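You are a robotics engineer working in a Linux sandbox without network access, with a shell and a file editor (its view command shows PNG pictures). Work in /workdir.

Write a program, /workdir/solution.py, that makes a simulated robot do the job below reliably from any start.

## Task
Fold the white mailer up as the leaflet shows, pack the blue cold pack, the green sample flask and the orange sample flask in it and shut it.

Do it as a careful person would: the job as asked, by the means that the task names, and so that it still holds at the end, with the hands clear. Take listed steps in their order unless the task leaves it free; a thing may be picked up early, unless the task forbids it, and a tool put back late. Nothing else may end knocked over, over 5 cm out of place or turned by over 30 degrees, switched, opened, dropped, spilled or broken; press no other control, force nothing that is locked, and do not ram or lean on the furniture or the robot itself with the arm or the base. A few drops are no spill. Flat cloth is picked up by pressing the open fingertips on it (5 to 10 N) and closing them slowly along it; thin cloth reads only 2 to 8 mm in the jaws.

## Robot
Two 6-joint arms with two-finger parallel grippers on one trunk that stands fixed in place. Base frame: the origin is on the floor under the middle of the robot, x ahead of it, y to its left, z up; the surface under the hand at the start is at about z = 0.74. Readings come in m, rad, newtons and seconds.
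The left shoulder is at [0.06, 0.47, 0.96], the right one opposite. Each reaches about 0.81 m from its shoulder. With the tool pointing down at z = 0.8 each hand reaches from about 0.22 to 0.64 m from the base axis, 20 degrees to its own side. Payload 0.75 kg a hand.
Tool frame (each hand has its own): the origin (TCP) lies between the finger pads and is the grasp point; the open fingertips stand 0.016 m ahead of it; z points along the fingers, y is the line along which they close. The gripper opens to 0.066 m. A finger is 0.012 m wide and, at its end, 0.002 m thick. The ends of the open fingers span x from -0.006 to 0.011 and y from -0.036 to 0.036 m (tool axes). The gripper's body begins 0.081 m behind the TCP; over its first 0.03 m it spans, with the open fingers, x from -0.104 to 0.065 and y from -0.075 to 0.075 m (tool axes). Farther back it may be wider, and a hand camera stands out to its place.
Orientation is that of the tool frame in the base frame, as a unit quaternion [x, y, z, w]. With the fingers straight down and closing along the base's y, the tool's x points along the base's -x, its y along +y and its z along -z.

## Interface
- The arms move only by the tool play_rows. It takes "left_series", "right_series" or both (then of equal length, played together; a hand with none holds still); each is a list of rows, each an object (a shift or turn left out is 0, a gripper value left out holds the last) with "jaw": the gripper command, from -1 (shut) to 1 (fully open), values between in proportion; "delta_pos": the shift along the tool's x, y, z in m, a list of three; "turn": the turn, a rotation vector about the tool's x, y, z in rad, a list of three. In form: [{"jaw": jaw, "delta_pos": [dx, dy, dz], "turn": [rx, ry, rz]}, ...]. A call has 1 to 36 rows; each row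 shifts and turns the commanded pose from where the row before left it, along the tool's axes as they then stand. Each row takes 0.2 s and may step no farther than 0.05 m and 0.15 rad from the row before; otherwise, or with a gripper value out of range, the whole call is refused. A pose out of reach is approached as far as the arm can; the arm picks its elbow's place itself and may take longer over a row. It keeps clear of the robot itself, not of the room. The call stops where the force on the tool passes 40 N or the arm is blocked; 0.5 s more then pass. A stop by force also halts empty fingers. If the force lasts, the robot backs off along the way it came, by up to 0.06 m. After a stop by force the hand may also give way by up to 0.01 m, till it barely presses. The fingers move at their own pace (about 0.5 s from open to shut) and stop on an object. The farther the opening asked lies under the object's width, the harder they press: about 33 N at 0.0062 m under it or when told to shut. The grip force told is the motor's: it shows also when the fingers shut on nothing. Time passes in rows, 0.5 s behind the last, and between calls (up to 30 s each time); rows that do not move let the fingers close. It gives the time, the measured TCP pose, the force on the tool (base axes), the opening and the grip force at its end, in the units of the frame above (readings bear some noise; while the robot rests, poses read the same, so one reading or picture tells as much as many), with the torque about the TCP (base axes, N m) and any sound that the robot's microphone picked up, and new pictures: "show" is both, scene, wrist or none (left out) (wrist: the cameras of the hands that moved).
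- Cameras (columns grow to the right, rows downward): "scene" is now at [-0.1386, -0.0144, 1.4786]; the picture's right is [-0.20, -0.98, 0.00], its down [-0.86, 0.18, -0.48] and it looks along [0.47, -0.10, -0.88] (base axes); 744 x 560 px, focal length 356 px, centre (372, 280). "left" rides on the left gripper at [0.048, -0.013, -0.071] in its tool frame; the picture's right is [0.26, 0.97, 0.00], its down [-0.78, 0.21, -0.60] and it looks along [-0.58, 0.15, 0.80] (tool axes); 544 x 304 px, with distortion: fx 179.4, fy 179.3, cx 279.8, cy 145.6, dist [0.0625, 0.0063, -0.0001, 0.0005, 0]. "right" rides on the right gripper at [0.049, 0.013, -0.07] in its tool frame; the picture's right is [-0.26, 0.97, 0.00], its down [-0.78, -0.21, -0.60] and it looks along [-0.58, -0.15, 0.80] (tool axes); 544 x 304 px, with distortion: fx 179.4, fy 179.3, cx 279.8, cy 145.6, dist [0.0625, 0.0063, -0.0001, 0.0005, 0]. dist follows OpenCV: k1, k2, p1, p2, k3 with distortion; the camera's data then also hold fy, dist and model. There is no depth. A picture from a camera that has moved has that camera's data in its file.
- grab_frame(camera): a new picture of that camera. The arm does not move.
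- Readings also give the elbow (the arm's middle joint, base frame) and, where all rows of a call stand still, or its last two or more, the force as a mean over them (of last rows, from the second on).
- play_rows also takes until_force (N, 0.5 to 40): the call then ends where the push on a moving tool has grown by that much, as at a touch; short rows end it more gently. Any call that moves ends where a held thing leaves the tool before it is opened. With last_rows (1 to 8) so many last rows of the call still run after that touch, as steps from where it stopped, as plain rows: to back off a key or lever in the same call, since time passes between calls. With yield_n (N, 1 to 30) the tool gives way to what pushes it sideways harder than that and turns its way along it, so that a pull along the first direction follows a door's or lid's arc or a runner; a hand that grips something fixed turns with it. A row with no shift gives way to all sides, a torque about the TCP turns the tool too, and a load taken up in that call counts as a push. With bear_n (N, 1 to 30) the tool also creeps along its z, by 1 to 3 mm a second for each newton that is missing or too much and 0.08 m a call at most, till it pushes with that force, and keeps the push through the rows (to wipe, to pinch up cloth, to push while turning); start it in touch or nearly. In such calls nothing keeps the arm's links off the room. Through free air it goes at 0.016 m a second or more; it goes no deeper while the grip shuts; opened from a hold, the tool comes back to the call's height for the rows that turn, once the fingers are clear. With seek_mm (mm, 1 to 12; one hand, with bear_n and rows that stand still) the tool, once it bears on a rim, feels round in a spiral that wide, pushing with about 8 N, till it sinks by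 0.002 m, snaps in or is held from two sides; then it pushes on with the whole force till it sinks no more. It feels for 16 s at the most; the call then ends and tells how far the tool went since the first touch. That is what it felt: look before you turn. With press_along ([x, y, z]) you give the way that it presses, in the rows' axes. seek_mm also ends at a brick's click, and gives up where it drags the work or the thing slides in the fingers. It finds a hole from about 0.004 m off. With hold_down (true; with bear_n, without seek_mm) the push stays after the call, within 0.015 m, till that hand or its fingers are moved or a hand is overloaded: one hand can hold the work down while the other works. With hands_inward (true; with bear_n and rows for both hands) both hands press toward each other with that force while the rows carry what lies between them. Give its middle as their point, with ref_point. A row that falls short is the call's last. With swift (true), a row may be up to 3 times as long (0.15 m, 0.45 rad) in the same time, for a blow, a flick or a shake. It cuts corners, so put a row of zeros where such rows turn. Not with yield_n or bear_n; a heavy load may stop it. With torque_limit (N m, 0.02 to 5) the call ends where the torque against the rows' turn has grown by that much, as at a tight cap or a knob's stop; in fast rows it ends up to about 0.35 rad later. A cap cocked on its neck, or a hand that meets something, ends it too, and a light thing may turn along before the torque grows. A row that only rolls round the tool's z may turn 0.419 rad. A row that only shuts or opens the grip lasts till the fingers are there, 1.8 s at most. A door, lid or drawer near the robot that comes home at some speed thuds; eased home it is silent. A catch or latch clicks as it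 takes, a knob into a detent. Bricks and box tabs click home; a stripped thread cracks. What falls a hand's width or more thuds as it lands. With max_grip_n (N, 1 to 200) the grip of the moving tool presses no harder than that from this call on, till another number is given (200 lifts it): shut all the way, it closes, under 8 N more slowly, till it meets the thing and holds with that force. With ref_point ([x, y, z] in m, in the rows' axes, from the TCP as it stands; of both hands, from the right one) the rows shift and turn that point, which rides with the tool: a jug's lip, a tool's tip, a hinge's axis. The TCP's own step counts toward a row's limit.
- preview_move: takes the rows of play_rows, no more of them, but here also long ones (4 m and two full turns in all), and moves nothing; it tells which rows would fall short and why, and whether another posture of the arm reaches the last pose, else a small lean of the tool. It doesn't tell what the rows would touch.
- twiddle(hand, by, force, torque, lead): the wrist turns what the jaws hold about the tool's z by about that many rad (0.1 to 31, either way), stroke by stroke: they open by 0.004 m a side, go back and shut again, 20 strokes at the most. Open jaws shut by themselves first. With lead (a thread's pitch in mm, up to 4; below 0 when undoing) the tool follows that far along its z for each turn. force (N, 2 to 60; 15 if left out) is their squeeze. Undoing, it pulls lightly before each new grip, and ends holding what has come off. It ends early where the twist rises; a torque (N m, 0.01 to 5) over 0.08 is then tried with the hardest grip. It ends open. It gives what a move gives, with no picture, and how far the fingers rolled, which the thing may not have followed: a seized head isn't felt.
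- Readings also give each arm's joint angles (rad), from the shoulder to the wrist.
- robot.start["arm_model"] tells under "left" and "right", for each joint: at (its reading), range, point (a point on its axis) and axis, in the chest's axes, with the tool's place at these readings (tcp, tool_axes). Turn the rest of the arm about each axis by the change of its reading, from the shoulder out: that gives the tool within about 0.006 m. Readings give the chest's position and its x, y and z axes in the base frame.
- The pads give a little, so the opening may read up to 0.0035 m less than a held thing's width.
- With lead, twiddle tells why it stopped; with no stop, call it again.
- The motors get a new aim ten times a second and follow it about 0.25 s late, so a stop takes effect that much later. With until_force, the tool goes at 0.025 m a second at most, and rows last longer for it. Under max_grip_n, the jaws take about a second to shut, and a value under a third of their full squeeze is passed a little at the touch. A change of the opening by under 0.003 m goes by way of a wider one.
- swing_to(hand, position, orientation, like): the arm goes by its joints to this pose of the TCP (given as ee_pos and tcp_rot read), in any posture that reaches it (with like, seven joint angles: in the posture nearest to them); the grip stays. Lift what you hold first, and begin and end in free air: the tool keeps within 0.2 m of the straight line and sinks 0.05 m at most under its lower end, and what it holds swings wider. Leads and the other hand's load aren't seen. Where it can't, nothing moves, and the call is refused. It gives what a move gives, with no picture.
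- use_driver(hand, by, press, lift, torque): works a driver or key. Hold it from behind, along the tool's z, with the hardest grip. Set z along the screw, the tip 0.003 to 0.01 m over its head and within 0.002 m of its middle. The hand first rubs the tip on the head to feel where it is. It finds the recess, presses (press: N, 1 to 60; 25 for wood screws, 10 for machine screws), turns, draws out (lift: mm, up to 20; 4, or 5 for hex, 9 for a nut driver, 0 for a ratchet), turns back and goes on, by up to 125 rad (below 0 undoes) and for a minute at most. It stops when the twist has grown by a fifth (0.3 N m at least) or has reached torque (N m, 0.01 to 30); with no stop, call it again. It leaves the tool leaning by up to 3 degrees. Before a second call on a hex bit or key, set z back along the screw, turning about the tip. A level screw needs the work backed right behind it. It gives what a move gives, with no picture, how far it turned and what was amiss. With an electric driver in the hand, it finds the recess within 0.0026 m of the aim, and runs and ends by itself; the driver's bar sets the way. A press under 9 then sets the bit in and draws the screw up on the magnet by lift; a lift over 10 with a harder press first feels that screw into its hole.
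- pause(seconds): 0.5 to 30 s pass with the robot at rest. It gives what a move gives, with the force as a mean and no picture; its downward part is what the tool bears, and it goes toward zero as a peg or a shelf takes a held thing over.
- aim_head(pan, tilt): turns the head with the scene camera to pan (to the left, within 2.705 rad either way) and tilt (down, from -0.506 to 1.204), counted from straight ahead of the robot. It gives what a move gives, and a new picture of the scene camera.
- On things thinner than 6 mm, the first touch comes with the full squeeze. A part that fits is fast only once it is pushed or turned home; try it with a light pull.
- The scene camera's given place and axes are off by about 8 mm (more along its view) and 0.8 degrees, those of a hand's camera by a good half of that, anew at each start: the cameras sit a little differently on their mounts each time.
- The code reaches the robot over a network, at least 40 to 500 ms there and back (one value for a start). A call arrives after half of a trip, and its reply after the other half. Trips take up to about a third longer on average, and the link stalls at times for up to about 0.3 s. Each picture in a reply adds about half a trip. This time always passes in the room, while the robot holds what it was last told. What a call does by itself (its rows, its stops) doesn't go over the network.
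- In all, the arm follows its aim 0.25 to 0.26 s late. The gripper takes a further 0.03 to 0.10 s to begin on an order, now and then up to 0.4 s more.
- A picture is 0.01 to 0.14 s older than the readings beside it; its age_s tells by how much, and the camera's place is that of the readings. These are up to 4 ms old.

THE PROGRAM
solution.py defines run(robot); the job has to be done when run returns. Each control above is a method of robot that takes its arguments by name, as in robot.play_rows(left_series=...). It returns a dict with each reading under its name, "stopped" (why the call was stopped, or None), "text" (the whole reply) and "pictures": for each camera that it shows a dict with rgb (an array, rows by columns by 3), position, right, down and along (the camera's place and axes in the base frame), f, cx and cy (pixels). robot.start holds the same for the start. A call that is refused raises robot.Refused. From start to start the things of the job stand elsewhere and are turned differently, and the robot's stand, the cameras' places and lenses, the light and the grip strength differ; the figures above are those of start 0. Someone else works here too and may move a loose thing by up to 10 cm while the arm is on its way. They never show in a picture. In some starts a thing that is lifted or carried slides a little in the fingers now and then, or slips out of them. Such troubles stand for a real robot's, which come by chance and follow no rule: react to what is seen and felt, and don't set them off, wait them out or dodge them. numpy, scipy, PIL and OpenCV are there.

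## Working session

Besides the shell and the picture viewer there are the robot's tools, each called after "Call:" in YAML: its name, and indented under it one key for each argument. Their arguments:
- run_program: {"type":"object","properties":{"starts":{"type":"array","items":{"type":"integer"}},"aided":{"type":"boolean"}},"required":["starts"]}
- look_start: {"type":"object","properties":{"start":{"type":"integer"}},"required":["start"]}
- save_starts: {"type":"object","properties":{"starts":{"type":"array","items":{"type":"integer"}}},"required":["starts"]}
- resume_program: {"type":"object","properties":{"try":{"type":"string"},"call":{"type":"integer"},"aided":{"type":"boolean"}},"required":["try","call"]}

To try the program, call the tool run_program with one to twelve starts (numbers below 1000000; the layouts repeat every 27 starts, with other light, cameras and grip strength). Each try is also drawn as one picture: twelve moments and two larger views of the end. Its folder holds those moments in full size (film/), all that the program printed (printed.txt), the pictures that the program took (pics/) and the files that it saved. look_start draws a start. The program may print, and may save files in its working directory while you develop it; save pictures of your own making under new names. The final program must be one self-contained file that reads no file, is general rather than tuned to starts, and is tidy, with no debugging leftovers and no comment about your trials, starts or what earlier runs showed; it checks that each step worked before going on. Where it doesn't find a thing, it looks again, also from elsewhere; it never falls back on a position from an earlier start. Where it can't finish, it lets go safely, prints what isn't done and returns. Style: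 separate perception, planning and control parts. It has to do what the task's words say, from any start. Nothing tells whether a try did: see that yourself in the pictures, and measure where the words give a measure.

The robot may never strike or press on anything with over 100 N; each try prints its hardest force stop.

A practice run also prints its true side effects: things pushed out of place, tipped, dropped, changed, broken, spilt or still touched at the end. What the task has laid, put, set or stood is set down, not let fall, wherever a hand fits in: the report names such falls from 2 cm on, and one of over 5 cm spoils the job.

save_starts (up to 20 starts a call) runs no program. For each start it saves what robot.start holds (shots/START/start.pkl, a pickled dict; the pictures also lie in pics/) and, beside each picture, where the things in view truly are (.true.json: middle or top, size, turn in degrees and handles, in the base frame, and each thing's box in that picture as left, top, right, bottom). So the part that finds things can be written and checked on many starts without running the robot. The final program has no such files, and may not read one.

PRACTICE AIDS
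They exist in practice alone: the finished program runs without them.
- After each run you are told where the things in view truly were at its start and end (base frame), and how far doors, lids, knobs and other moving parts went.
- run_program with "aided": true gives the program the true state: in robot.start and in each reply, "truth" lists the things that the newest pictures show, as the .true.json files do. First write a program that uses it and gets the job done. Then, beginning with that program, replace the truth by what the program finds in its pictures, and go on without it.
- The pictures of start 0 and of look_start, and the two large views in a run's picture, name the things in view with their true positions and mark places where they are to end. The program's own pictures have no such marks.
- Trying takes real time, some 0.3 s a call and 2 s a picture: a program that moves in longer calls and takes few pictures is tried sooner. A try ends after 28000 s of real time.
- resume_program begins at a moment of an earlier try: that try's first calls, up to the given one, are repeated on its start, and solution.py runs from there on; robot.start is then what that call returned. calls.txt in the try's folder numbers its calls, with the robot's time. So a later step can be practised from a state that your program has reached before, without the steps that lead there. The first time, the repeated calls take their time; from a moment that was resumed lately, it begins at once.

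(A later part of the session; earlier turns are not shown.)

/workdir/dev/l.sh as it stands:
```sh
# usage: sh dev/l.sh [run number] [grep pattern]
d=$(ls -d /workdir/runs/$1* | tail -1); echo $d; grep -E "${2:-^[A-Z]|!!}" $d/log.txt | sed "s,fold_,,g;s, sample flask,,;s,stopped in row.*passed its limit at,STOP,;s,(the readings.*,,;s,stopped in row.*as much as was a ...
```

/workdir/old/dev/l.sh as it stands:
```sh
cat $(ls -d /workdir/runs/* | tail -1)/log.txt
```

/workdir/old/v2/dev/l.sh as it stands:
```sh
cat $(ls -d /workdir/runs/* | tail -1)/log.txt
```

Call:
run_program:
  starts: [0,1,2,5,10,11,14,15]
  aided: true

```text
start 0: the program ran to its end; ended at 827 s after 472 calls; force stops 0; side effects: none; picture: runs/102_start0/film.png
truly, at the start (base frame, m): white mailer middle [0.268, -0.193, 0.741], turned -103.0 degrees; blue cold pack middle [0.342, 0.099, 0.748], turned -10.0 degrees; white mailer inside top [0.272, -0.194, 0.743], turned -103.0 degrees; green sample flask middle [0.441, 0.019, 0.749], turned -83.0 degrees; orange sample flask middle [0.483, -0.438, 0.749], turned -77.0 degrees; white mailer right lid wing middle [0.431, -0.343, 0.741], turned to 0.0 degrees (shut 90.0, open 0.0); white mailer left wall top middle [0.306, -0.026, 0.741], turned to 0.0 degrees (shut 90.0, open 0.0); white mailer left inner wall middle [0.314, 0.014, 0.741], turned to 0.0 degrees (shut 90.0, open 0.0); white mailer right back ear middle [0.336, -0.328, 0.741], turned to 0.0 degrees (shut 90.0, open 0.0); white mailer left outer wall middle [0.297, -0.066, 0.741], turned to -0.0 degrees (shut 90.0, open 0.0); white mailer left front ear middle [0.201, -0.059, 0.741], turned to -0.0 degrees (shut 90.0, open 0.0); white mailer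 lid middle [0.455, -0.235, 0.741], turned to -0.0 degrees (shut 90.0, open 0.0); white mailer left back ear middle [0.386, -0.101, 0.741], turned to 0.0 degrees (shut 90.0, open 0.0); white mailer back wall middle [0.362, -0.215, 0.741], turned to -0.0 degrees (shut 90.0, open 0.0); white mailer tuck flap middle [0.544, -0.255, 0.741], turned to -0.0 degrees (shut 90.0, open 0.0); white mailer right outer wall middle [0.24, -0.321, 0.741], turned to -0.0 degrees (shut 90.0, open 0.0)
truly, at the end (base frame, m): white mailer middle [0.358, -0.085, 0.741], turned -90.0 degrees; green sample flask middle [0.359, -0.117, 0.752], turned 0.0 degrees; yellow cream spout middle [0.291, 0.262, 0.76], turned -55.0 degrees; white mailer left wall top middle [0.357, 0.005, 0.816], turned to 92.8 degrees (shut 90.0, open 0.0); white mailer left outer wall middle [0.357, 0.009, 0.779], turned to 89.6 degrees (shut 90.0, open 0.0); milk tank middle [0.515, 0.245, 0.782], turned -90.0 degrees; white mailer left inner wall middle [0.357, 0.002, 0.779], turned to 86.6 degrees (shut 90.0, open 0.0); white mailer right wall top middle [0.358, -0.175, 0.816], turned to 92.0 degrees (shut 90.0, open 0.0); orange float middle [0.325, 0.415, 0.75], turned -90.0 degrees; brass bowl nut middle [0.215, 0.4, 0.746], turned -180.0 degrees; white mailer right outer wall middle [0.358, -0.178, 0.779], turned to 89.6 degrees (shut 90.0, open 0.0); white mailer lid middle [0.359, -0.085, 0.814], turned to 92.4 degrees (shut 90.0, open 0.0); white mailer right inner wall middle [0.358, -0.171, 0.779], turned to 87.4 degrees (shut 90.0, open 0.0); white mailer right lid wing middle [0.361, -0.165, 0.786], turned to 92.9 degrees (shut 90.0, open 0.0); blue float chamber middle [0.47, 0.415, 0.758],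 turned -90.0 degrees; white mailer tuck flap middle [0.302, -0.085, 0.778], turned to 87.1 degrees (shut 90.0, open 0.0)
truly, parts that move: white mailer right lid wing turns from 90 (shut) to 0 (open) degrees: 0 at the start, -5.2 to 172 on the way, 92.9 at the end; white mailer left wall top turns from 90 (shut) to 0 (open) degrees: 0 at the start, -0.2 to 98.5 on the way, 92.8 at the end; white mailer left inner wall turns from 90 (shut) to 0 (open) degrees: 0 at the start, -0.2 to 109.7 on the way, 86.6 at the end; white mailer right back ear turns from 90 (shut) to 0 (open) degrees: 0 at the start, -72.2 to 156.4 on the way, 89.5 at the end; white mailer left outer wall turns from 90 (shut) to 0 (open) degrees: -0 at the start, -1.9 to 90.3 on the way, 89.6 at the end; white mailer left front ear turns from 90 (shut) to 0 (open) degrees: -0 at the start, -0 to 152.6 on the way, 89.5 at the end; white mailer lid turns from 90 (shut) to 0 (open) degrees: -0 at the start, -22.6 to 92.5 on the way, 92.4 at the end; white mailer left back ear turns from 90 (shut) to 0 (open) degrees: 0 at the start, -72.2 to 142.1 on the way, 89.5 at the end

start 1: the program ran to its end; ended at 570 s after 334 calls; force stops 0; side effects: none; picture: runs/102_start1/film.png
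truly, at the start (base frame, m): white mailer middle [0.264, -0.191, 0.741], turned -86.0 degrees; blue cold pack middle [0.332, 0.104, 0.748], turned 13.0 degrees; white mailer inside top [0.268, -0.191, 0.743], turned -86.0 degrees; green sample flask middle [0.582, 0.0, 0.749], turned -74.0 degrees; orange sample flask middle [0.471, -0.399, 0.749], turned -113.0 degrees; white mailer left inner wall middle [0.248, 0.02, 0.741], turned to 0.0 degrees (shut 90.0, open 0.0); white mailer left back ear middle [0.35, -0.068, 0.741], turned to 0.0 degrees (shut 90.0, open 0.0); white mailer left wall top middle [0.251, -0.02, 0.741], turned to 0.0 degrees (shut 90.0, open 0.0); white mailer left outer wall middle [0.254, -0.06, 0.741], turned to -0.0 degrees (shut 90.0, open 0.0); white mailer left lid wing middle [0.446, -0.067, 0.741], turned to 0.0 degrees (shut 90.0, open 0.0); white mailer right back ear middle [0.368, -0.3, 0.741], turned to 0.0 degrees (shut 90.0, open 0.0); white mailer right lid wing middle [0.463, -0.286, 0.741], turned to 0.0 degrees (shut 90.0, open 0.0); white mailer right outer wall middle [0.274, -0.322, 0.741], turned to -0.0 degrees (shut 90.0, open 0.0); white mailer right wall top middle [0.277, -0.362, 0.741], turned to 0.0 degrees (shut 90.0, open 0.0); white mailer back wall middle [0.36, -0.184, 0.741], turned to -0.0 degrees (shut 90.0, open 0.0); yellow cream spout middle [0.291, 0.262, 0.76], turned -55.0 degrees
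truly, at the end (base frame, m): white mailer middle [0.347, -0.058, 0.741], turned -87.0 degrees; blue cold pack middle [0.415, 0.115, 0.748], turned 13.0 degrees; white mailer inside top [0.351, -0.058, 0.743], turned -87.0 degrees; green sample flask middle [0.582, 0.0, 0.749], turned -74.0 degrees; orange sample flask middle [0.474, -0.458, 0.749], turned -113.0 degrees; white mailer left lid wing middle [0.417, 0.056, 0.872], turned to -0.0 degrees (shut 90.0, open 0.0); white mailer left wall top middle [0.342, 0.032, 0.817], turned to 88.1 degrees (shut 90.0, open 0.0); yellow cream spout middle [0.291, 0.262, 0.76], turned -55.0 degrees; white mailer left outer wall middle [0.342, 0.036, 0.779], turned to 89.6 degrees (shut 90.0, open 0.0); white mailer left front ear middle [0.306, 0.03, 0.78], turned to 89.5 degrees (shut 90.0, open 0.0); white mailer left inner wall middle [0.342, 0.028, 0.78], turned to 91.4 degrees (shut 90.0, open 0.0); white mailer left back ear middle [0.378, 0.034, 0.78], turned to 89.5 degrees (shut 90.0, open 0.0); white mailer tuck flap middle [0.438, -0.053, 0.963], turned to 0.4 degrees (shut 90.0, open 0.0); milk tank middle [0.515, 0.245, 0.782], turned -90.0 degrees; white mailer lid middle [0.422, -0.054, 0.873], turned to -4.9 degrees (shut 90.0, open 0.0); white mailer right wall top middle [0.354, -0.198, 0.803], turned to 50.9 degrees (shut 90.0, open 0.0)
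truly, parts that move: white mailer left inner wall turns from 90 (shut) to 0 (open) degrees: 0 at the start, 0 to 108.4 on the way, 91.4 at the end; white mailer left back ear turns from 90 (shut) to 0 (open) degrees: 0 at the start, -72.5 to 137 on the way, 89.5 at the end; white mailer left wall top turns from 90 (shut) to 0 (open) degrees: 0 at the start, 0 to 97.7 on the way, 88.1 at the end; white mailer left outer wall turns from 90 (shut) to 0 (open) degrees: -0 at the start, -0.3 to 90.3 on the way, 89.6 at the end; white mailer left lid wing turns from 90 (shut) to 0 (open) degrees: 0 at the start, 0 to 1.6 on the way, -0 at the end; white mailer right back ear turns from 90 (shut) to 0 (open) degrees: 0 at the start, -72.5 to 154.6 on the way, 89.5 at the end; white mailer right lid wing turns from 90 (shut) to 0 (open) degrees: 0 at the start, 0 to 3.1 on the way, 0.3 at the end; white mailer right outer wall turns from 90 (shut) to 0 (open) degrees: -0 at the start, -1 to 91.3 on the way, 89.6 at the end
FAILED fold the right wall over its ears the right hand cannot reach [ 0.3 -0.2  0.9]

start 2: the program ran to its end; ended at 368 s after 208 calls; force stops 0; side effects: none; picture: runs/102_start2/film.png
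truly, at the start (base frame, m): white mailer middle [0.281, -0.218, 0.741], turned -87.0 degrees; blue cold pack middle [0.355, 0.085, 0.748], turned -21.0 degrees; white mailer inside top [0.285, -0.218, 0.743], turned -87.0 degrees; green sample flask middle [0.485, 0.019, 0.749], turned -100.0 degrees; orange sample flask middle [0.426, -0.479, 0.749], turned -119.0 degrees; white mailer left inner wall middle [0.27, -0.006, 0.741], turned to 0.0 degrees (shut 90.0, open 0.0); white mailer left wall top middle [0.272, -0.046, 0.741], turned to 0.0 degrees (shut 90.0, open 0.0); white mailer left back ear middle [0.37, -0.096, 0.741], turned to 0.0 degrees (shut 90.0, open 0.0); white mailer right back ear middle [0.382, -0.329, 0.741], turned to 0.0 degrees (shut 90.0, open 0.0); white mailer left outer wall middle [0.274, -0.087, 0.741], turned to -0.0 degrees (shut 90.0, open 0.0); white mailer right wall top middle [0.29, -0.389, 0.741], turned to 0.0 degrees (shut 90.0, open 0.0); white mailer right outer wall middle [0.288, -0.349, 0.741], turned to -0.0 degrees (shut 90.0, open 0.0); white mailer right inner wall middle [0.293, -0.43, 0.741], turned to 0.0 degrees (shut 90.0, open 0.0); white mailer right lid wing middle [0.478, -0.317, 0.741], turned to 0.0 degrees (shut 90.0, open 0.0); white mailer left lid wing middle [0.466, -0.098, 0.741], turned to 0.0 degrees (shut 90.0, open 0.0); white mailer back wall middle [0.378, -0.213, 0.741], turned to -0.0 degrees (shut 90.0, open 0.0)
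truly, at the end (base frame, m): white mailer middle [0.36, -0.185, 0.746], turned -84.0 degrees; blue cold pack middle [0.414, 0.112, 0.748], turned -20.0 degrees; white mailer inside top [0.364, -0.185, 0.748], turned -84.0 degrees; green sample flask middle [0.485, 0.019, 0.749], turned -100.0 degrees; orange sample flask middle [0.43, -0.482, 0.749], turned -126.0 degrees; white mailer right inner wall middle [0.382, -0.396, 0.748], turned to 0.9 degrees (shut 90.0, open 0.0); white mailer right wall top middle [0.377, -0.356, 0.746], turned to 0.8 degrees (shut 90.0, open 0.0); yellow cream spout middle [0.291, 0.262, 0.76], turned -55.0 degrees; white mailer right front ear middle [0.288, -0.31, 0.777], turned to 0.4 degrees (shut 90.0, open 0.0); white mailer right outer wall middle [0.373, -0.315, 0.746], turned to 0.0 degrees (shut 90.0, open 0.0); white mailer left inner wall middle [0.339, 0.024, 0.76], turned to 16.0 degrees (shut 90.0, open 0.0); milk tank middle [0.515, 0.245, 0.782], turned -90.0 degrees; white mailer right back ear middle [0.466, -0.291, 0.744], turned to 0.5 degrees (shut 90.0, open 0.0); white mailer left wall top middle [0.342, -0.014, 0.747], turned to 4.6 degrees (shut 90.0, open 0.0); orange float middle [0.325, 0.415, 0.75], turned -90.0 degrees; brass bowl nut middle [0.215, 0.4, 0.746], turned -180.0 degrees
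truly, parts that move: white mailer left inner wall turns from 90 (shut) to 0 (open) degrees: 0 at the start, -0.1 to 34.5 on the way, 16 at the end; white mailer left wall top turns from 90 (shut) to 0 (open) degrees: 0 at the start, -0.1 to 17.4 on the way, 4.6 at the end; white mailer left back ear turns from 90 (shut) to 0 (open) degrees: 0 at the start, 0 to 3.8 on the way, 1 at the end; white mailer right back ear turns from 90 (shut) to 0 (open) degrees: 0 at the start, -0.1 to 0.6 on the way, 0.5 at the end; white mailer left outer wall turns from 90 (shut) to 0 (open) degrees: -0 at the start, -0.4 to 9.9 on the way, 0 at the end; white mailer right wall top turns from 90 (shut) to 0 (open) degrees: 0 at the start, -0.4 to 1.4 on the way, 0.8 at the end; white mailer right outer wall turns from 90 (shut) to 0 (open) degrees: -0 at the start, -1 to 2.3 on the way, 0 at the end; white mailer right inner wall turns from 90 (shut) to 0 (open) degrees: 0 at the start, -0.5 to 1.1 on the way, 0.9 at the end
FAILED fold the left wall over its ears the right hand has no proper hold of the front wall

start 5: the program ran to its end; ended at 558 s after 282 calls; force stops 0; side effects: none; picture: runs/102_start5/film.png
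truly, at the start (base frame, m): white mailer middle [0.253, -0.186, 0.741], turned -78.0 degrees; blue cold pack middle [0.399, 0.07, 0.748], turned -16.0 degrees; white mailer inside top [0.257, -0.185, 0.743], turned -78.0 degrees; green sample flask middle [0.589, 0.01, 0.749], turned -73.0 degrees; orange sample flask middle [0.437, -0.397, 0.749], turned -132.0 degrees; white mailer left back ear middle [0.321, -0.052, 0.741], turned to 0.0 degrees (shut 90.0, open 0.0); white mailer left wall top middle [0.216, -0.019, 0.741], turned to 0.0 degrees (shut 90.0, open 0.0); white mailer left outer wall middle [0.225, -0.058, 0.741], turned to -0.0 degrees (shut 90.0, open 0.0); white mailer left inner wall middle [0.207, 0.021, 0.741], turned to 0.0 degrees (shut 90.0, open 0.0); white mailer left lid wing middle [0.416, -0.038, 0.741], turned to 0.0 degrees (shut 90.0, open 0.0); white mailer back wall middle [0.348, -0.165, 0.741], turned to -0.0 degrees (shut 90.0, open 0.0); white mailer right back ear middle [0.371, -0.279, 0.741], turned to 0.0 degrees (shut 90.0, open 0.0); white mailer right outer wall middle [0.282, -0.314, 0.741], turned to -0.0 degrees (shut 90.0, open 0.0); white mailer lid middle [0.44, -0.145, 0.741], turned to -0.0 degrees (shut 90.0, open 0.0); white mailer right wall top middle [0.29, -0.354, 0.741], turned to 0.0 degrees (shut 90.0, open 0.0); white mailer right inner wall middle [0.299, -0.393, 0.741], turned to 0.0 degrees (shut 90.0, open 0.0)
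truly, at the end (base frame, m): white mailer middle [0.32, -0.125, 0.741], turned -85.0 degrees; blue cold pack middle [0.413, 0.116, 0.748], turned -16.0 degrees; white mailer inside top [0.324, -0.125, 0.743], turned -85.0 degrees; green sample flask middle [0.589, 0.01, 0.749], turned -73.0 degrees; orange sample flask middle [0.472, -0.454, 0.749], turned -132.0 degrees; yellow cream spout middle [0.291, 0.262, 0.76], turned -55.0 degrees; white mailer right lid wing middle [0.406, -0.228, 0.872], turned to -0.9 degrees (shut 90.0, open 0.0); white mailer left lid wing middle [0.386, -0.009, 0.872], turned to -1.4 degrees (shut 90.0, open 0.0); white mailer right inner wall middle [0.34, -0.337, 0.742], turned to -0.0 degrees (shut 90.0, open 0.0); white mailer left wall top middle [0.307, 0.016, 0.803], turned to 26.8 degrees (shut 90.0, open 0.0); white mailer left inner wall middle [0.31, -0.013, 0.827], turned to 67.4 degrees (shut 90.0, open 0.0); white mailer right wall top middle [0.336, -0.297, 0.742], turned to -0.0 degrees (shut 90.0, open 0.0); milk tank middle [0.515, 0.245, 0.782], turned -90.0 degrees; white mailer right back ear middle [0.404, -0.232, 0.777], turned to -26.9 degrees (shut 90.0, open 0.0); white mailer left outer wall middle [0.309, -0.009, 0.77], turned to 50.2 degrees (shut 90.0, open 0.0); white mailer right outer wall middle [0.332, -0.256, 0.742], turned to 0.0 degrees (shut 90.0, open 0.0)
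truly, parts that move: white mailer left back ear turns from 90 (shut) to 0 (open) degrees: 0 at the start, -71.9 to 150.3 on the way, 82.8 at the end; white mailer left wall top turns from 90 (shut) to 0 (open) degrees: 0 at the start, -0.2 to 78.5 on the way, 26.8 at the end; white mailer left outer wall turns from 90 (shut) to 0 (open) degrees: -0 at the start, -0.4 to 90.3 on the way, 50.2 at the end; white mailer left inner wall turns from 90 (shut) to 0 (open) degrees: 0 at the start, 0 to 112.8 on the way, 67.4 at the end; white mailer left lid wing turns from 90 (shut) to 0 (open) degrees: 0 at the start, -1.4 to 1.4 on the way, -1.4 at the end; white mailer back wall turns from 90 (shut) to 0 (open) degrees: -0 at the start, -0.5 to 161 on the way, 85.3 at the end; white mailer right back ear turns from 90 (shut) to 0 (open) degrees: 0 at the start, -71.9 to 0.2 on the way, -26.9 at the end; white mailer right outer wall turns from 90 (shut) to 0 (open) degrees: -0 at the start, -0 to 1.3 on the way, 0 at the end
FAILED fold the left wall over its ears the left wall does not roll over

start 10: the program ran to its end; ended at 762 s after 427 calls; force stops 0; side effects: none; picture: runs/102_start10/film.png
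truly, at the start (base frame, m): white mailer middle [0.267, -0.203, 0.741], turned -111.0 degrees; blue cold pack middle [0.404, 0.1, 0.748], turned -4.0 degrees; white mailer inside top [0.271, -0.205, 0.743], turned -111.0 degrees; green sample flask middle [0.524, -0.016, 0.749], turned -99.0 degrees; orange sample flask middle [0.52, -0.485, 0.749], turned -129.0 degrees; white mailer right lid wing middle [0.406, -0.374, 0.741], turned to 0.0 degrees (shut 90.0, open 0.0); white mailer right back ear middle [0.314, -0.346, 0.741], turned to 0.0 degrees (shut 90.0, open 0.0); white mailer lid middle [0.446, -0.272, 0.741], turned to -0.0 degrees (shut 90.0, open 0.0); white mailer back wall middle [0.357, -0.238, 0.741], turned to -0.0 degrees (shut 90.0, open 0.0); white mailer left inner wall middle [0.343, -0.005, 0.741], turned to 0.0 degrees (shut 90.0, open 0.0); white mailer tuck flap middle [0.531, -0.305, 0.741], turned to -0.0 degrees (shut 90.0, open 0.0); white mailer left wall top middle [0.328, -0.043, 0.741], turned to 0.0 degrees (shut 90.0, open 0.0); white mailer left outer wall middle [0.314, -0.081, 0.741], turned to -0.0 degrees (shut 90.0, open 0.0); white mailer left front ear middle [0.22, -0.06, 0.741], turned to -0.0 degrees (shut 90.0, open 0.0); white mailer right outer wall middle [0.22, -0.325, 0.741], turned to -0.0 degrees (shut 90.0, open 0.0); white mailer right wall top middle [0.205, -0.364, 0.741], turned to 0.0 degrees (shut 90.0, open 0.0)
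truly, at the end (base frame, m): white mailer middle [0.358, -0.085, 0.741], turned -90.0 degrees; green sample flask middle [0.358, -0.116, 0.752], turned -1.0 degrees; yellow cream spout middle [0.291, 0.262, 0.76], turned -55.0 degrees; white mailer left wall top middle [0.359, 0.005, 0.816], turned to 91.9 degrees (shut 90.0, open 0.0); white mailer left outer wall middle [0.359, 0.008, 0.779], turned to 89.6 degrees (shut 90.0, open 0.0); white mailer left inner wall middle [0.359, 0.001, 0.779], turned to 87.5 degrees (shut 90.0, open 0.0); milk tank middle [0.515, 0.245, 0.782], turned -90.0 degrees; white mailer right wall top middle [0.358, -0.175, 0.817], turned to 90.1 degrees (shut 90.0, open 0.0); orange float middle [0.325, 0.415, 0.75], turned -90.0 degrees; brass bowl nut middle [0.215, 0.4, 0.746], turned -180.0 degrees; white mailer right outer wall middle [0.358, -0.179, 0.779], turned to 89.6 degrees (shut 90.0, open 0.0); white mailer lid middle [0.359, -0.085, 0.814], turned to 91.3 degrees (shut 90.0, open 0.0); white mailer right inner wall middle [0.358, -0.172, 0.78], turned to 89.3 degrees (shut 90.0, open 0.0); white mailer right lid wing middle [0.36, -0.165, 0.786], turned to 94.0 degrees (shut 90.0, open 0.0); blue float chamber middle [0.47, 0.415, 0.758], turned -90.0 degrees; white mailer front wall middle [0.296, -0.085, 0.779], turned to 84.5 degrees (shut 90.0, open 0.0)
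truly, parts that move: white mailer right lid wing turns from 90 (shut) to 0 (open) degrees: 0 at the start, -4.3 to 172 on the way, 94 at the end; white mailer right back ear turns from 90 (shut) to 0 (open) degrees: 0 at the start, -73.8 to 157.8 on the way, 89.7 at the end; white mailer lid turns from 90 (shut) to 0 (open) degrees: -0 at the start, -24.1 to 91.3 on the way, 91.3 at the end; white mailer back wall turns from 90 (shut) to 0 (open) degrees: -0 at the start, -1 to 161.6 on the way, 91 at the end; white mailer left inner wall turns from 90 (shut) to 0 (open) degrees: 0 at the start, -0.7 to 110.4 on the way, 87.5 at the end; white mailer tuck flap turns from 90 (shut) to 0 (open) degrees: -0 at the start, -0 to 114.1 on the way, 88.3 at the end; white mailer left wall top turns from 90 (shut) to 0 (open) degrees: 0 at the start, -0.7 to 97.6 on the way, 91.9 at the end; white mailer left outer wall turns from 90 (shut) to 0 (open) degrees: -0 at the start, -0.4 to 90.3 on the way, 89.6 at the end

start 11: the program ran to its end; ended at 580 s after 260 calls; force stops 0; side effects: none; picture: runs/102_start11/film.png
truly, at the start (base frame, m): white mailer middle [0.284, -0.203, 0.741], turned -80.0 degrees; blue cold pack middle [0.348, 0.092, 0.748], turned -22.0 degrees; white mailer inside top [0.288, -0.203, 0.743], turned -80.0 degrees; green sample flask middle [0.458, 0.056, 0.749], turned -54.0 degrees; orange sample flask middle [0.501, -0.425, 0.749], turned -112.0 degrees; white mailer left wall top middle [0.255, -0.034, 0.741], turned to 0.0 degrees (shut 90.0, open 0.0); white mailer left inner wall middle [0.248, 0.006, 0.741], turned to 0.0 degrees (shut 90.0, open 0.0); white mailer left outer wall middle [0.262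, -0.074, 0.741], turned to -0.0 degrees (shut 90.0, open 0.0); white mailer left back ear middle [0.358, -0.073, 0.741], turned to 0.0 degrees (shut 90.0, open 0.0); white mailer left lid wing middle [0.454, -0.063, 0.741], turned to 0.0 degrees (shut 90.0, open 0.0); white mailer back wall middle [0.379, -0.187, 0.741], turned to -0.0 degrees (shut 90.0, open 0.0); white mailer front wall middle [0.189, -0.22, 0.741], turned to -0.0 degrees (shut 90.0, open 0.0); white mailer lid middle [0.473, -0.171, 0.741], turned to -0.0 degrees (shut 90.0, open 0.0); white mailer right back ear middle [0.397, -0.302, 0.741], turned to 0.0 degrees (shut 90.0, open 0.0); white mailer right inner wall middle [0.32, -0.413, 0.741], turned to 0.0 degrees (shut 90.0, open 0.0); white mailer right wall top middle [0.313, -0.373, 0.741], turned to 0.0 degrees (shut 90.0, open 0.0)
truly, at the end (base frame, m): white mailer middle [0.361, -0.2, 0.743], turned -83.0 degrees; blue cold pack middle [0.416, 0.111, 0.748], turned -23.0 degrees; white mailer inside top [0.365, -0.199, 0.745], turned -83.0 degrees; green sample flask middle [0.486, 0.05, 0.749], turned -75.0 degrees; orange sample flask middle [0.476, -0.461, 0.749], turned -114.0 degrees; white mailer right inner wall middle [0.388, -0.41, 0.744], turned to -0.3 degrees (shut 90.0, open 0.0); white mailer right wall top middle [0.383, -0.37, 0.744], turned to -0.2 degrees (shut 90.0, open 0.0); white mailer right front ear middle [0.297, -0.325, 0.775], turned to 0.0 degrees (shut 90.0, open 0.0); yellow cream spout middle [0.291, 0.262, 0.76], turned -55.0 degrees; white mailer right outer wall middle [0.378, -0.33, 0.744], turned to 0.3 degrees (shut 90.0, open 0.0); milk tank middle [0.515, 0.245, 0.782], turned -90.0 degrees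; white mailer right back ear middle [0.47, -0.303, 0.743], turned to -0.1 degrees (shut 90.0, open 0.0); white mailer left inner wall middle [0.335, 0.009, 0.755], turned to 18.3 degrees (shut 90.0, open 0.0); orange float middle [0.325, 0.415, 0.75], turned -90.0 degrees; white mailer front wall middle [0.282, -0.21, 0.776], turned to 52.7 degrees (shut 90.0, open 0.0); white mailer left wall top middle [0.34, -0.029, 0.744], turned to 0.0 degrees (shut 90.0, open 0.0)
truly, parts that move: white mailer left wall top turns from 90 (shut) to 0 (open) degrees: 0 at the start, 0 to 14.7 on the way, 0 at the end; white mailer left inner wall turns from 90 (shut) to 0 (open) degrees: 0 at the start, 0 to 41.4 on the way, 18.3 at the end; white mailer left outer wall turns from 90 (shut) to 0 (open) degrees: -0 at the start, -0.4 to 9.2 on the way, 0 at the end; white mailer left back ear turns from 90 (shut) to 0 (open) degrees: 0 at the start, 0 to 2.9 on the way, 0.8 at the end; white mailer left lid wing turns from 90 (shut) to 0 (open) degrees: 0 at the start, 0 to 1.3 on the way, 0.9 at the end; white mailer back wall turns from 90 (shut) to 0 (open) degrees: -0 at the start, -1.7 to 22.8 on the way, 9.2 at the end; white mailer front wall turns from 90 (shut) to 0 (open) degrees: -0 at the start, -0 to 91.5 on the way, 52.7 at the end; white mailer lid turns from 90 (shut) to 0 (open) degrees: -0 at the start, -0.7 to 12.1 on the way, -0.5 at the end
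FAILED fold the left wall over its ears a left ear is not folded in

start 14: the program ran to its end; ended at 708 s after 317 calls; force stops 0; side effects: none; picture: runs/102_start14/film.png
truly, at the start (base frame, m): white mailer middle [0.305, -0.209, 0.741], turned -90.0 degrees; blue cold pack middle [0.378, 0.101, 0.748], turned -3.0 degrees; white mailer inside top [0.309, -0.209, 0.743], turned -90.0 degrees; green sample flask middle [0.512, 0.029, 0.749], turned -82.0 degrees; orange sample flask middle [0.556, -0.465, 0.749], turned -121.0 degrees; white mailer left inner wall middle [0.305, 0.003, 0.741], turned to 0.0 degrees (shut 90.0, open 0.0); white mailer left wall top middle [0.305, -0.037, 0.741], turned to 0.0 degrees (shut 90.0, open 0.0); white mailer left outer wall middle [0.305, -0.078, 0.741], turned to -0.0 degrees (shut 90.0, open 0.0); white mailer left front ear middle [0.21, -0.092, 0.741], turned to -0.0 degrees (shut 90.0, open 0.0); white mailer left back ear middle [0.4, -0.093, 0.741], turned to 0.0 degrees (shut 90.0, open 0.0); white mailer right back ear middle [0.4, -0.326, 0.741], turned to 0.0 degrees (shut 90.0, open 0.0); white mailer right lid wing middle [0.496, -0.319, 0.741], turned to 0.0 degrees (shut 90.0, open 0.0); white mailer right wall top middle [0.305, -0.381, 0.741], turned to 0.0 degrees (shut 90.0, open 0.0); white mailer right inner wall middle [0.305, -0.421, 0.741], turned to 0.0 degrees (shut 90.0, open 0.0); white mailer front wall middle [0.209, -0.209, 0.741], turned to -0.0 degrees (shut 90.0, open 0.0); white mailer right outer wall middle [0.305, -0.34, 0.741], turned to -0.0 degrees (shut 90.0, open 0.0)
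truly, at the end (base frame, m): white mailer middle [0.347, -0.138, 0.741], turned -80.0 degrees; blue cold pack middle [0.422, 0.118, 0.748], turned -5.0 degrees; white mailer inside top [0.351, -0.137, 0.743], turned -80.0 degrees; green sample flask middle [0.512, 0.029, 0.749], turned -82.0 degrees; orange sample flask middle [0.482, -0.46, 0.749], turned -122.0 degrees; yellow cream spout middle [0.291, 0.262, 0.76], turned -55.0 degrees; white mailer right lid wing middle [0.441, -0.233, 0.872], turned to -0.6 degrees (shut 90.0, open 0.0); white mailer right inner wall middle [0.384, -0.347, 0.742], turned to 0.1 degrees (shut 90.0, open 0.0); white mailer left lid wing middle [0.403, -0.017, 0.872], turned to -0.6 degrees (shut 90.0, open 0.0); white mailer right wall top middle [0.377, -0.307, 0.742], turned to 0.3 degrees (shut 90.0, open 0.0); white mailer left wall top middle [0.323, 0.002, 0.802], turned to 23.5 degrees (shut 90.0, open 0.0); white mailer left inner wall middle [0.328, -0.025, 0.829], turned to 67.4 degrees (shut 90.0, open 0.0); milk tank middle [0.515, 0.245, 0.782], turned -90.0 degrees; white mailer right front ear middle [0.288, -0.267, 0.771], turned to 0.8 degrees (shut 90.0, open 0.0); white mailer right outer wall middle [0.37, -0.267, 0.741], turned to -0.0 degrees (shut 90.0, open 0.0); white mailer right back ear middle [0.44, -0.237, 0.777], turned to -28.7 degrees (shut 90.0, open 0.0)
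truly, parts that move: white mailer left inner wall turns from 90 (shut) to 0 (open) degrees: 0 at the start, -0.2 to 113 on the way, 67.4 at the end; white mailer left wall top turns from 90 (shut) to 0 (open) degrees: 0 at the start, -1.8 to 78.6 on the way, 23.5 at the end; white mailer left outer wall turns from 90 (shut) to 0 (open) degrees: -0 at the start, -1.1 to 90.3 on the way, 50 at the end; white mailer left front ear turns from 90 (shut) to 0 (open) degrees: -0 at the start, -0 to 153.8 on the way, 81.6 at the end; white mailer left back ear turns from 90 (shut) to 0 (open) degrees: 0 at the start, -74.3 to 140.4 on the way, 83.5 at the end; white mailer right back ear turns from 90 (shut) to 0 (open) degrees: 0 at the start, -74.3 to 0.6 on the way, -28.7 at the end; white mailer right lid wing turns from 90 (shut) to 0 (open) degrees: 0 at the start, -7.3 to 7 on the way, -0.6 at the end; white mailer right wall top turns from 90 (shut) to 0 (open) degrees: 0 at the start, -0.2 to 1.6 on the way, 0.3 at the end
FAILED fold the left wall over its ears the left wall does not roll over

start 15: the program ran to its end; ended at 563 s after 277 calls; force stops 0; side effects: none; picture: runs/102_start15/film.png
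truly, at the start (base frame, m): white mailer middle [0.259, -0.212, 0.741], turned -75.0 degrees; blue cold pack middle [0.411, 0.067, 0.748], turned -23.0 degrees; white mailer inside top [0.263, -0.211, 0.743], turned -75.0 degrees; green sample flask middle [0.589, 0.0, 0.749], turned -82.0 degrees; orange sample flask middle [0.558, -0.398, 0.749], turned -108.0 degrees; white mailer left lid wing middle [0.416, -0.058, 0.741], turned to 0.0 degrees (shut 90.0, open 0.0); white mailer left back ear middle [0.322, -0.076, 0.741], turned to 0.0 degrees (shut 90.0, open 0.0); white mailer left inner wall middle [0.206, -0.007, 0.741], turned to 0.0 degrees (shut 90.0, open 0.0); white mailer left wall top middle [0.216, -0.046, 0.741], turned to 0.0 degrees (shut 90.0, open 0.0); white mailer left outer wall middle [0.226, -0.085, 0.741], turned to -0.0 degrees (shut 90.0, open 0.0); white mailer lid middle [0.444, -0.164, 0.741], turned to -0.0 degrees (shut 90.0, open 0.0); white mailer back wall middle [0.353, -0.188, 0.741], turned to -0.0 degrees (shut 90.0, open 0.0); white mailer tuck flap middle [0.533, -0.141, 0.741], turned to -0.0 degrees (shut 90.0, open 0.0); white mailer right outer wall middle [0.292, -0.339, 0.741], turned to -0.0 degrees (shut 90.0, open 0.0); white mailer right back ear middle [0.38, -0.301, 0.741], turned to 0.0 degrees (shut 90.0, open 0.0); white mailer right wall top middle [0.302, -0.379, 0.741], turned to 0.0 degrees (shut 90.0, open 0.0)
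truly, at the end (base frame, m): white mailer middle [0.363, -0.195, 0.743], turned -85.0 degrees; blue cold pack middle [0.42, 0.113, 0.748], turned -23.0 degrees; white mailer inside top [0.368, -0.195, 0.745], turned -85.0 degrees; green sample flask middle [0.591, 0.004, 0.749], turned -81.0 degrees; orange sample flask middle [0.481, -0.457, 0.749], turned -108.0 degrees; white mailer right inner wall middle [0.382, -0.407, 0.744], turned to -0.3 degrees (shut 90.0, open 0.0); white mailer right wall top middle [0.379, -0.367, 0.744], turned to -0.2 degrees (shut 90.0, open 0.0); yellow cream spout middle [0.291, 0.262, 0.76], turned -55.0 degrees; white mailer right front ear middle [0.295, -0.319, 0.775], turned to 0.5 degrees (shut 90.0, open 0.0); white mailer right outer wall middle [0.375, -0.326, 0.744], turned to 0.3 degrees (shut 90.0, open 0.0); milk tank middle [0.515, 0.245, 0.782], turned -90.0 degrees; white mailer right back ear middle [0.468, -0.303, 0.745], turned to -0.0 degrees (shut 90.0, open 0.0); white mailer left inner wall middle [0.345, 0.014, 0.756], turned to 13.3 degrees (shut 90.0, open 0.0); orange float middle [0.325, 0.415, 0.75], turned -90.0 degrees; white mailer front wall middle [0.283, -0.203, 0.776], turned to 53.1 degrees (shut 90.0, open 0.0); white mailer left wall top middle [0.348, -0.024, 0.744], turned to 5.4 degrees (shut 90.0, open 0.0)
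truly, parts that move: white mailer left lid wing turns from 90 (shut) to 0 (open) degrees: 0 at the start, 0 to 1.3 on the way, 1.1 at the end; white mailer left back ear turns from 90 (shut) to 0 (open) degrees: 0 at the start, 0 to 2.5 on the way, 0.7 at the end; white mailer left inner wall turns from 90 (shut) to 0 (open) degrees: 0 at the start, 0 to 32.7 on the way, 13.3 at the end; white mailer left wall top turns from 90 (shut) to 0 (open) degrees: 0 at the start, 0 to 18.9 on the way, 5.4 at the end; white mailer left outer wall turns from 90 (shut) to 0 (open) degrees: -0 at the start, -0.4 to 10.6 on the way, 0.5 at the end; white mailer lid turns from 90 (shut) to 0 (open) degrees: -0 at the start, -1.1 to 4.8 on the way, -1.1 at the end; white mailer back wall turns from 90 (shut) to 0 (open) degrees: -0 at the start, -0.8 to 12.2 on the way, 12.2 at the end; white mailer tuck flap turns from 90 (shut) to 0 (open) degrees: -0 at the start, -0 to 0.6 on the way, 0.6 at the end
FAILED fold the left wall over its ears a left ear is not folded in
```

```bash
cd /workdir; for s in 2 11 15; do sh dev/l.sh 102_start$s '^T|STOP|step [345]|fold_back' 170 | head -40; done 2>&1 | cut -c1-170 | head -90
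```

```text
/workdir/runs/102_start2
T #63 TROUBLE take_handle>pinch>check_grip: the left hand has no proper hold of the blank's end
S ck#92 t147 real 235 step 3: fold up the back wall
 #93 back>slide_by_handle L4 [14 209 42] e[0 0 1] F[-6 7 5] w1.9 
L #94 t148 back>slide_by_handle (306 -212 0.4) err (-1 -0 -0.2) Lo=6/6 Lt=11/16 Li=31/26 mis 0.0 |
 #95 back>travel R14 [279 -162 89] e[1 -2 -3] F[-10 2 5] w0.1 
 #96 back L3 [-14 201 77] e[2 -1 0] F[4 -8 -6] w1.9 
 #97 back R5 [278 -51 47] e[0 -1 -5] F[13 -2 -8] w0.1 
 #98 back L3 [2 207 35] e[1 5 -6] F[-6 8 5] w2.4 
 #99 back R6 [237 -50 153] e[2 0 -4] F[15 1 -5] w0.1 
 #100 back R6 [135 -44 206] e[0 0 -1] F[11 0 -4] w0.1 
 #101 back R6 [38 -30 155] e[-1 1 0] F[9 2 -3] w0.1 
L #102 t162 back (305 -207 0.7) err (-2 0 0.5) B=70/7 lid=11/-2 mis 0.022 | Lo=-0 Lt=15
 #103 back>overbend_back R11 [9 -16 44] e[0 -1 -1] F[7 4 -4] w0.1 
 #104 back>overbend_back R4 [-2 -13 40] e[-11 2 -5] F[1 0 3] w0.1 
 #105 back>overbend_back R4 [-17 -13 31] e[-26 2 -14] F[1 0 4] w0.1 
 #106 back>overbend_back R4 [-33 -15 20] e[-42 0 -25] F[1 0 3] w0.1 
 #107 back>overbend_back R9 [81 -17 63] e[2 -2 -1] F[-10 -5 2] w0.1 
L #108 t174 back (304 -207 0.5) err (-3 1 0.6) B=79/7 lid=-4/-2 LBe=-21/1 RBe=-28/-0 mis 0.045 | Lo=-0 Lt=15
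S ck#109 t176 real 277 step 4: fold up the front wall
S ck#126 t204 real 318 step 5: fold the left wall over its ears
T #143 TROUBLE leftW>raise_leftW>check_ears: a left ear is not folded in
T #153 TROUBLE leftW>take_front>pinch>check_grip: the right hand has no proper hold of the front wall
T #184 TROUBLE leftW>raise_leftW>check_ears: a left ear is not folded in
T #194 TROUBLE leftW>take_front>pinch>check_grip: the right hand has no proper hold of the front wall
T #204 TROUBLE leftW>take_front>pinch>check_grip: the right hand has no proper hold of the front wall
T FAILED fold the left wall over its ears the right hand has no proper hold of the front wall
/workdir/runs/102_start11
S ck#80 t164 real 235 step 3: fold up the back wall
 #81 back>slide_by_handle L5 [18 208 42] e[-1 0 1] F[-6 6 5] w2.0 
L #82 t166 back>slide_by_handle (306 -213 0.6) err (1 1 0.4) Lo=5/5 Lt=12/14 Li=33/30 mis 0.0 |
 #83 back>travel R14 [277 -160 89] e[-1 0 -3] F[-12 2 5] w0.0 
 #84 back L3 [-15 202 77] e[1 -1 0] F[5 -8 -6] w2.0 
 #85 back R5 [279 -51 51] e[1 -1 -1] F[6 -1 -4] w0.0 
 #86 back L3 [1 209 37] e[0 6 -4] F[-5 8 6] w1.8 
 #87 back R6 [235 -50 149] e[0 0 -8] F[16 0 -6] w0.0 
 #88 back R6 [136 -44 204] e[1 0 -3] F[13 0 -4] w0.0 
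 #89 back R6 [39 -30 152] e[0 1 -3] F[9 2 -5] w0.0 
L #90 t184 back (304 -207 0.6) err (-1 2 0.9) B=73/3 lid=11/-1 mis 0.032 | Lo=0 Li=39
 #91 back>overbend_back R11 [10 -15 43] e[1 0 -2] F[6 5 -5] w0.0 
 #92 back>overbend_back R4 [-4 -13 38] e[-13 2 -7] F[2 0 3] w0.0 
 #93 back>overbend_back R4 [-20 -12 30] e[-29 3 -15] F[2 -1 3] w0.0 
 #94 back>overbend_back R4 [-37 -14 20] e[-46 1 -25] F[1 1 3] w0.0 
 #95 back>overbend_back R9 [77 -16 63] e[-2 -1 -1] F[-12 -5 3] w0.0 
L #96 t197 back (304 -207 0.5) err (-2 2 0.7) B=82/3 lid=-4/-1 LBe=-23/1 RBe=-28/-0 mis 0.057 | Lo=-0 Li=39
S ck#97 t200 real 280 step 4: fold up the front wall
S ck#115 t235 real 323 step 5: fold the left wall over its ears
T #132 TROUBLE leftW>raise_leftW>check_ears: a left ear is not folded in
T #163 TROUBLE leftW>raise_leftW>check_ears: a left ear is not folded in
T #194 TROUBLE leftW>raise_leftW>check_ears: a left ear is not folded in
T #225 TROUBLE leftW>raise_leftW>check_ears: a left ear is not folded in
T #256 TROUBLE leftW>raise_leftW>check_ears: a left ear is not folded in
T FAILED fold the left wall over its ears a left ear is not folded in
/workdir/runs/102_start15
T #69 TROUBLE take_handle: the finger did not get under the blank's end
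S ck#97 t181 real 266 step 3: fold up the back wall
 #98 back>slide_by_handle L5 [19 208 44] e[1 -1 3] F[-4 3 5] w1.8 
L #99 t183 back>slide_by_handle (309 -210 0.4) err (-2 0 0.8) Lo=10/8 Lt=10/16 Li=30/24 mis 0.0 |
 #100 back>travel R13 [279 -161 90] e[1 -1 -2] F[-12 3 4] w0.2 
 #101 back L3 [-22 201 77] e[-3 0 0] F[3 -7 -4] w1.9 
 #102 back R5 [280 -56 54] e[2 -6 2] F[9 -3 -6] w0.2 
 #103 back L3 [-2 206 36] e[0 5 -5] F[-5 6 3] w1.9 
 #104 back R6 [233 -47 153] e[-2 3 -4] F[14 2 -4] w0.2 
 #105 back R6 [133 -40 204] e[-2 4 -3] F[12 1 -4] w0.2 
 #106 back R6 [38 -29 154] e[-1 2 -1] F[10 1 -4] w0.2 
L #107 t199 back (301 -204 0.2) err (-4 1 1.5) B=70/2 lid=11/-1 mis 0.034 | Lo=1 Lt=16
 #108 back>overbend_back R11 [10 -15 42] e[1 0 -3] F[7 5 -4] w0.2 
 #109 back>overbend_back R4 [-2 -12 39] e[-11 3 -6] F[1 -1 3] w0.2 
 #110 back>overbend_back R4 [-21 -14 29] e[-30 1 -16] F[-1 -1 3] w0.2 
 #111 back>overbend_back R4 [-36 -15 19] e[-45 0 -26] F[0 0 2] w0.2 
 #112 back>overbend_back R9 [79 -13 62] e[0 2 -2] F[-11 -6 3] w0.2 
L #113 t210 back (301 -204 0.1) err (-5 2 1.5) B=79/2 lid=-4/-1 LBe=-24/1 RBe=-31/-0 mis 0.057 | Lo=1 Lt=16
S ck#114 t213 real 305 step 4: fold up the front wall
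S ck#132 t244 real 346 step 5: fold the left wall over its ears
T #149 TROUBLE leftW>raise_leftW>check_ears: a left ear is not folded in
T #180 TROUBLE leftW>raise_leftW>check_ears: a left ear is not folded in
T #211 TROUBLE leftW>raise_leftW>check_ears: a left ear is not folded in
T #242 TROUBLE leftW>raise_leftW>check_ears: a left ear is not folded in
T #273 TROUBLE leftW>raise_leftW>check_ears: a left ear is not folded in
T FAILED fold the left wall over its ears a left ear is not folded in
```

```bash
cd /workdir; cat src/2b_track.py | sed -n 1,150p
```

```text
# The robot's own plate, which hides the near edge of the table.
PLATE = np.array([[x, y, 0.83] for x in (0.0, 0.172) for y in (-0.6, 0.6)])


def cover(view, bodies):
    """The mask of the pixels that convex bodies cover."""
    mask = np.zeros(view.pale.shape, np.uint8)
    pixels = np.int32(np.clip(view.project(np.vstack(bodies)), -4000, 4000) * 8)
    for corners in np.split(pixels, np.cumsum([len(body) for body in bodies])[:-1]):
        cv2.fillConvexPoly(mask, cv2.convexHull(corners), 1, cv2.LINE_8, 3)
    return mask


def silhouette(view, mailer):
    return cover(view, [mailer.corners(panel) for panel in PANELS])


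def total(image, mask):
    return cv2.mean(image, mask)[0] * cv2.countNonZero(mask)


def grown(mask, pixels):
    """A mask grown by some pixels, or shrunk if they are negative."""
    disc = cv2.getStructuringElement(cv2.MORPH_ELLIPSE, (2 * abs(pixels) + 1,) * 2)
    return (cv2.dilate if pixels > 0 else cv2.erode)(np.uint8(mask), disc) > 0


def climb(score, state, spread, free=slice(None)):
    """Try steps of each free value in turn, ever finer, and keep what scores best."""
    best = score(state)
    for steps in ((0.5, 1, 1.5, 2, 2.5), (0.25, 0.5, 1), (0.12, 0.25, 0.5), (0.06, 0.12)):
        for axis in np.diag(spread)[free]:
            trials = [state + sign * step * axis for step in steps for sign in (1, -1)]
            scores = [score(trial) for trial in trials]
            if max(scores) > best:
                best, state = max(scores), trials[np.argmax(scores)]
    return state


class Palette:
    """How one camera shows card and table, learnt from a view of the flat blank."""

    def __init__(self, view, blank):
        inside = silhouette(view, blank)
        card = grown(inside, -3) & (view.pale > 0.6 * np.percentile(view.pale[inside > 0], 90))
        self.white = np.median(view.rgb[card], 0)
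        tints = self.tints(view)
        around = grown(inside, 16) & ~grown(inside, 6) & (np.linalg.norm(tints, axis=-1) > 0.1) & ~self.dark(view)
        self.table, self.table_level = np.median(tints[around], 0), np.percentile(view.rgb[around][:, 1], 70)

    def tints(self, view):
        """Red and blue against green, counted from the card's; shading leaves them alone."""
        soft = np.log(cv2.GaussianBlur(view.rgb, (0, 0), 0.9) / np.float32(self.white) + 0.02)
        return soft[..., ::2] - soft[..., 1:2]

    def dark(self, view):
        return (view.rgb / np.float32(self.white)).max(2) < 0.33

    def card(self, view):
        """Per pixel 1 for card, -1 for the room and 0 for what is dark or gaudy."""
        off = np.linalg.norm(self.tints(view), axis=-1) / np.linalg.norm(self.table)
        return np.where(self.dark(view) | grown(off > 1.9, 2), 0, np.clip((0.62 - off) / 0.2, -1, 1))

    def bare(self, view):
        """The mask of the pixels that show the table."""
        dim = cv2.GaussianBlur(view.rgb[..., 1], (0, 0), 0.7) < 1.3 * self.table_level
        return dim & (np.linalg.norm(self.tints(view) - self.table, axis=-1) < 0.5 * np.linalg.norm(self.table))

    def coloured(self, view, hue):
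        tints = self.tints(view)
        along = tints @ np.float32(unit(hue))
        return (along > 0.33) & (along > 0.92 * np.linalg.norm(tints, axis=-1)) & ~self.dark(view)


def spot_item(view, palette, item, base=0.0):
    """The place of an item that lies at a height above the table, or None if it is not in plain view."""
    coloured, bare, dark = palette.coloured(view, item.hue), palette.bare(view), palette.dark(view)
    evidence = np.select([coloured, bare, dark], [1, -1, 0], 0.4).astype(np.float32)
    count, _, boxes, middles = cv2.connectedComponentsWithStats(np.uint8(grown(grown(coloured, 5), -5)))
    xs, ys = np.arange(0.15, 0.72, 4 * MM), np.arange(-0.6, 0.28, 4 * MM)
    grid = np.stack(np.meshgrid(xs, ys, [TABLE + base + item.height]), -1).reshape(-1, 3)
    pixels, found = view.project(grid), [(0.0, None)]

    def mask(place):
        return cover(view, item.bodies(place, base))

    def score(place):
        return total(evidence, mask(place))

    for blob in range(1, count):
        gaps = np.linalg.norm(pixels - middles[blob], axis=1)
        middle = grid[np.argmin(gaps), :2]
        if gaps.min() > 8 or not 0.1 < boxes[blob, cv2.CC_STAT_AREA] / max(mask([*middle, 0]).sum(), 1) < 1.8:
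            continue
        place = max((climb(score, np.r_[middle, yaw], [0.01, 0.01, 10]) for yaw in range(0, 360, 60)), key=score)
        place = climb(score, place, [0.003, 0.003, 4])
        inside = mask(place) > 0
        spill = coloured[grown(inside, 8) & ~grown(inside, 3)].sum() / max(inside.sum(), 1)
        corners = view.project(np.vstack(item.bodies(place, base)))
        framed = (corners > -4).all() and (corners < np.add(inside.shape[::-1], 4)).all()
        plain = framed and bare[inside].mean() < 0.42 and dark[inside].mean() < 0.25
        if plain and coloured[inside].mean() > item.least_colour and spill < 0.1:
            found.append((evidence[inside].mean(), place))
    return max(found, key=lambda entry: entry[0])[1]


def shows_in_box(view, palette, item, box):
    """Whether a view into the open box shows an item's colour on the inside."""
    inside = [box.point(u, v, w) for u in (-56, 56) for v in (-84, 84) for w in (3, 45)]
    whole = cover(view, item.bodies(box.place)).sum()
    return palette.coloured(view, item.hue)[cover(view, [np.array(inside)]) > 0].sum() > 0.3 * item.least_colour * whole


class Tracker:
    """Follows the mailer's place and folds in the scene camera's pictures."""

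    def __init__(self, view, arms, palette, blank):
        """Note from a view of the flat blank what else in the room looks like card."""
        self.palette, self.clutter = palette, False
        self.clutter = grown(grown(self.evidence(view, arms) > 0.5, -1) & ~grown(silhouette(view, blank), 6), 5)

    def evidence(self, view, arms):
        hidden = grown(cover(view, [PLATE, *arms]), 2)
        return np.where(hidden | self.clutter, 0, self.palette.card(view)).astype(np.float32)

    def locate(self, view, arms, guess, doubts):
        """The mailer as the view shows it, and the share of the card that this leaves unexplained.

        doubts tells how far the guess may be off: in mm under "place", else in degrees by crease.
        """
        evidence, creases = self.evidence(view, arms), list(guess.folds)
        slack = doubts.get("place", 6)
        spread = np.array([slack * MM, slack * MM, slack / 2.5] + [doubts.get(crease, 1.2) for crease in creases])
        first = np.r_[guess.place, [guess.folds[crease] for crease in creases]]

        def build(state):
            return Mailer(state[:3], zip(creases, state[3:]))

        def score(state):
            return total(evidence, silhouette(view, build(state))) - 8 * np.square((state - first) / spread).sum()

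        state = climb(score, first, spread, spread > np.r_[3 * MM, 3 * MM, 1, [4] * len(creases)])
        for reach in (4, 2.5, 2):
            state = self._fit_rims(view, evidence, build, state, first, spread, reach)
        mailer = build(state)
        return mailer, self.misfit(evidence, silhouette(view, mailer))

    @staticmethod
```

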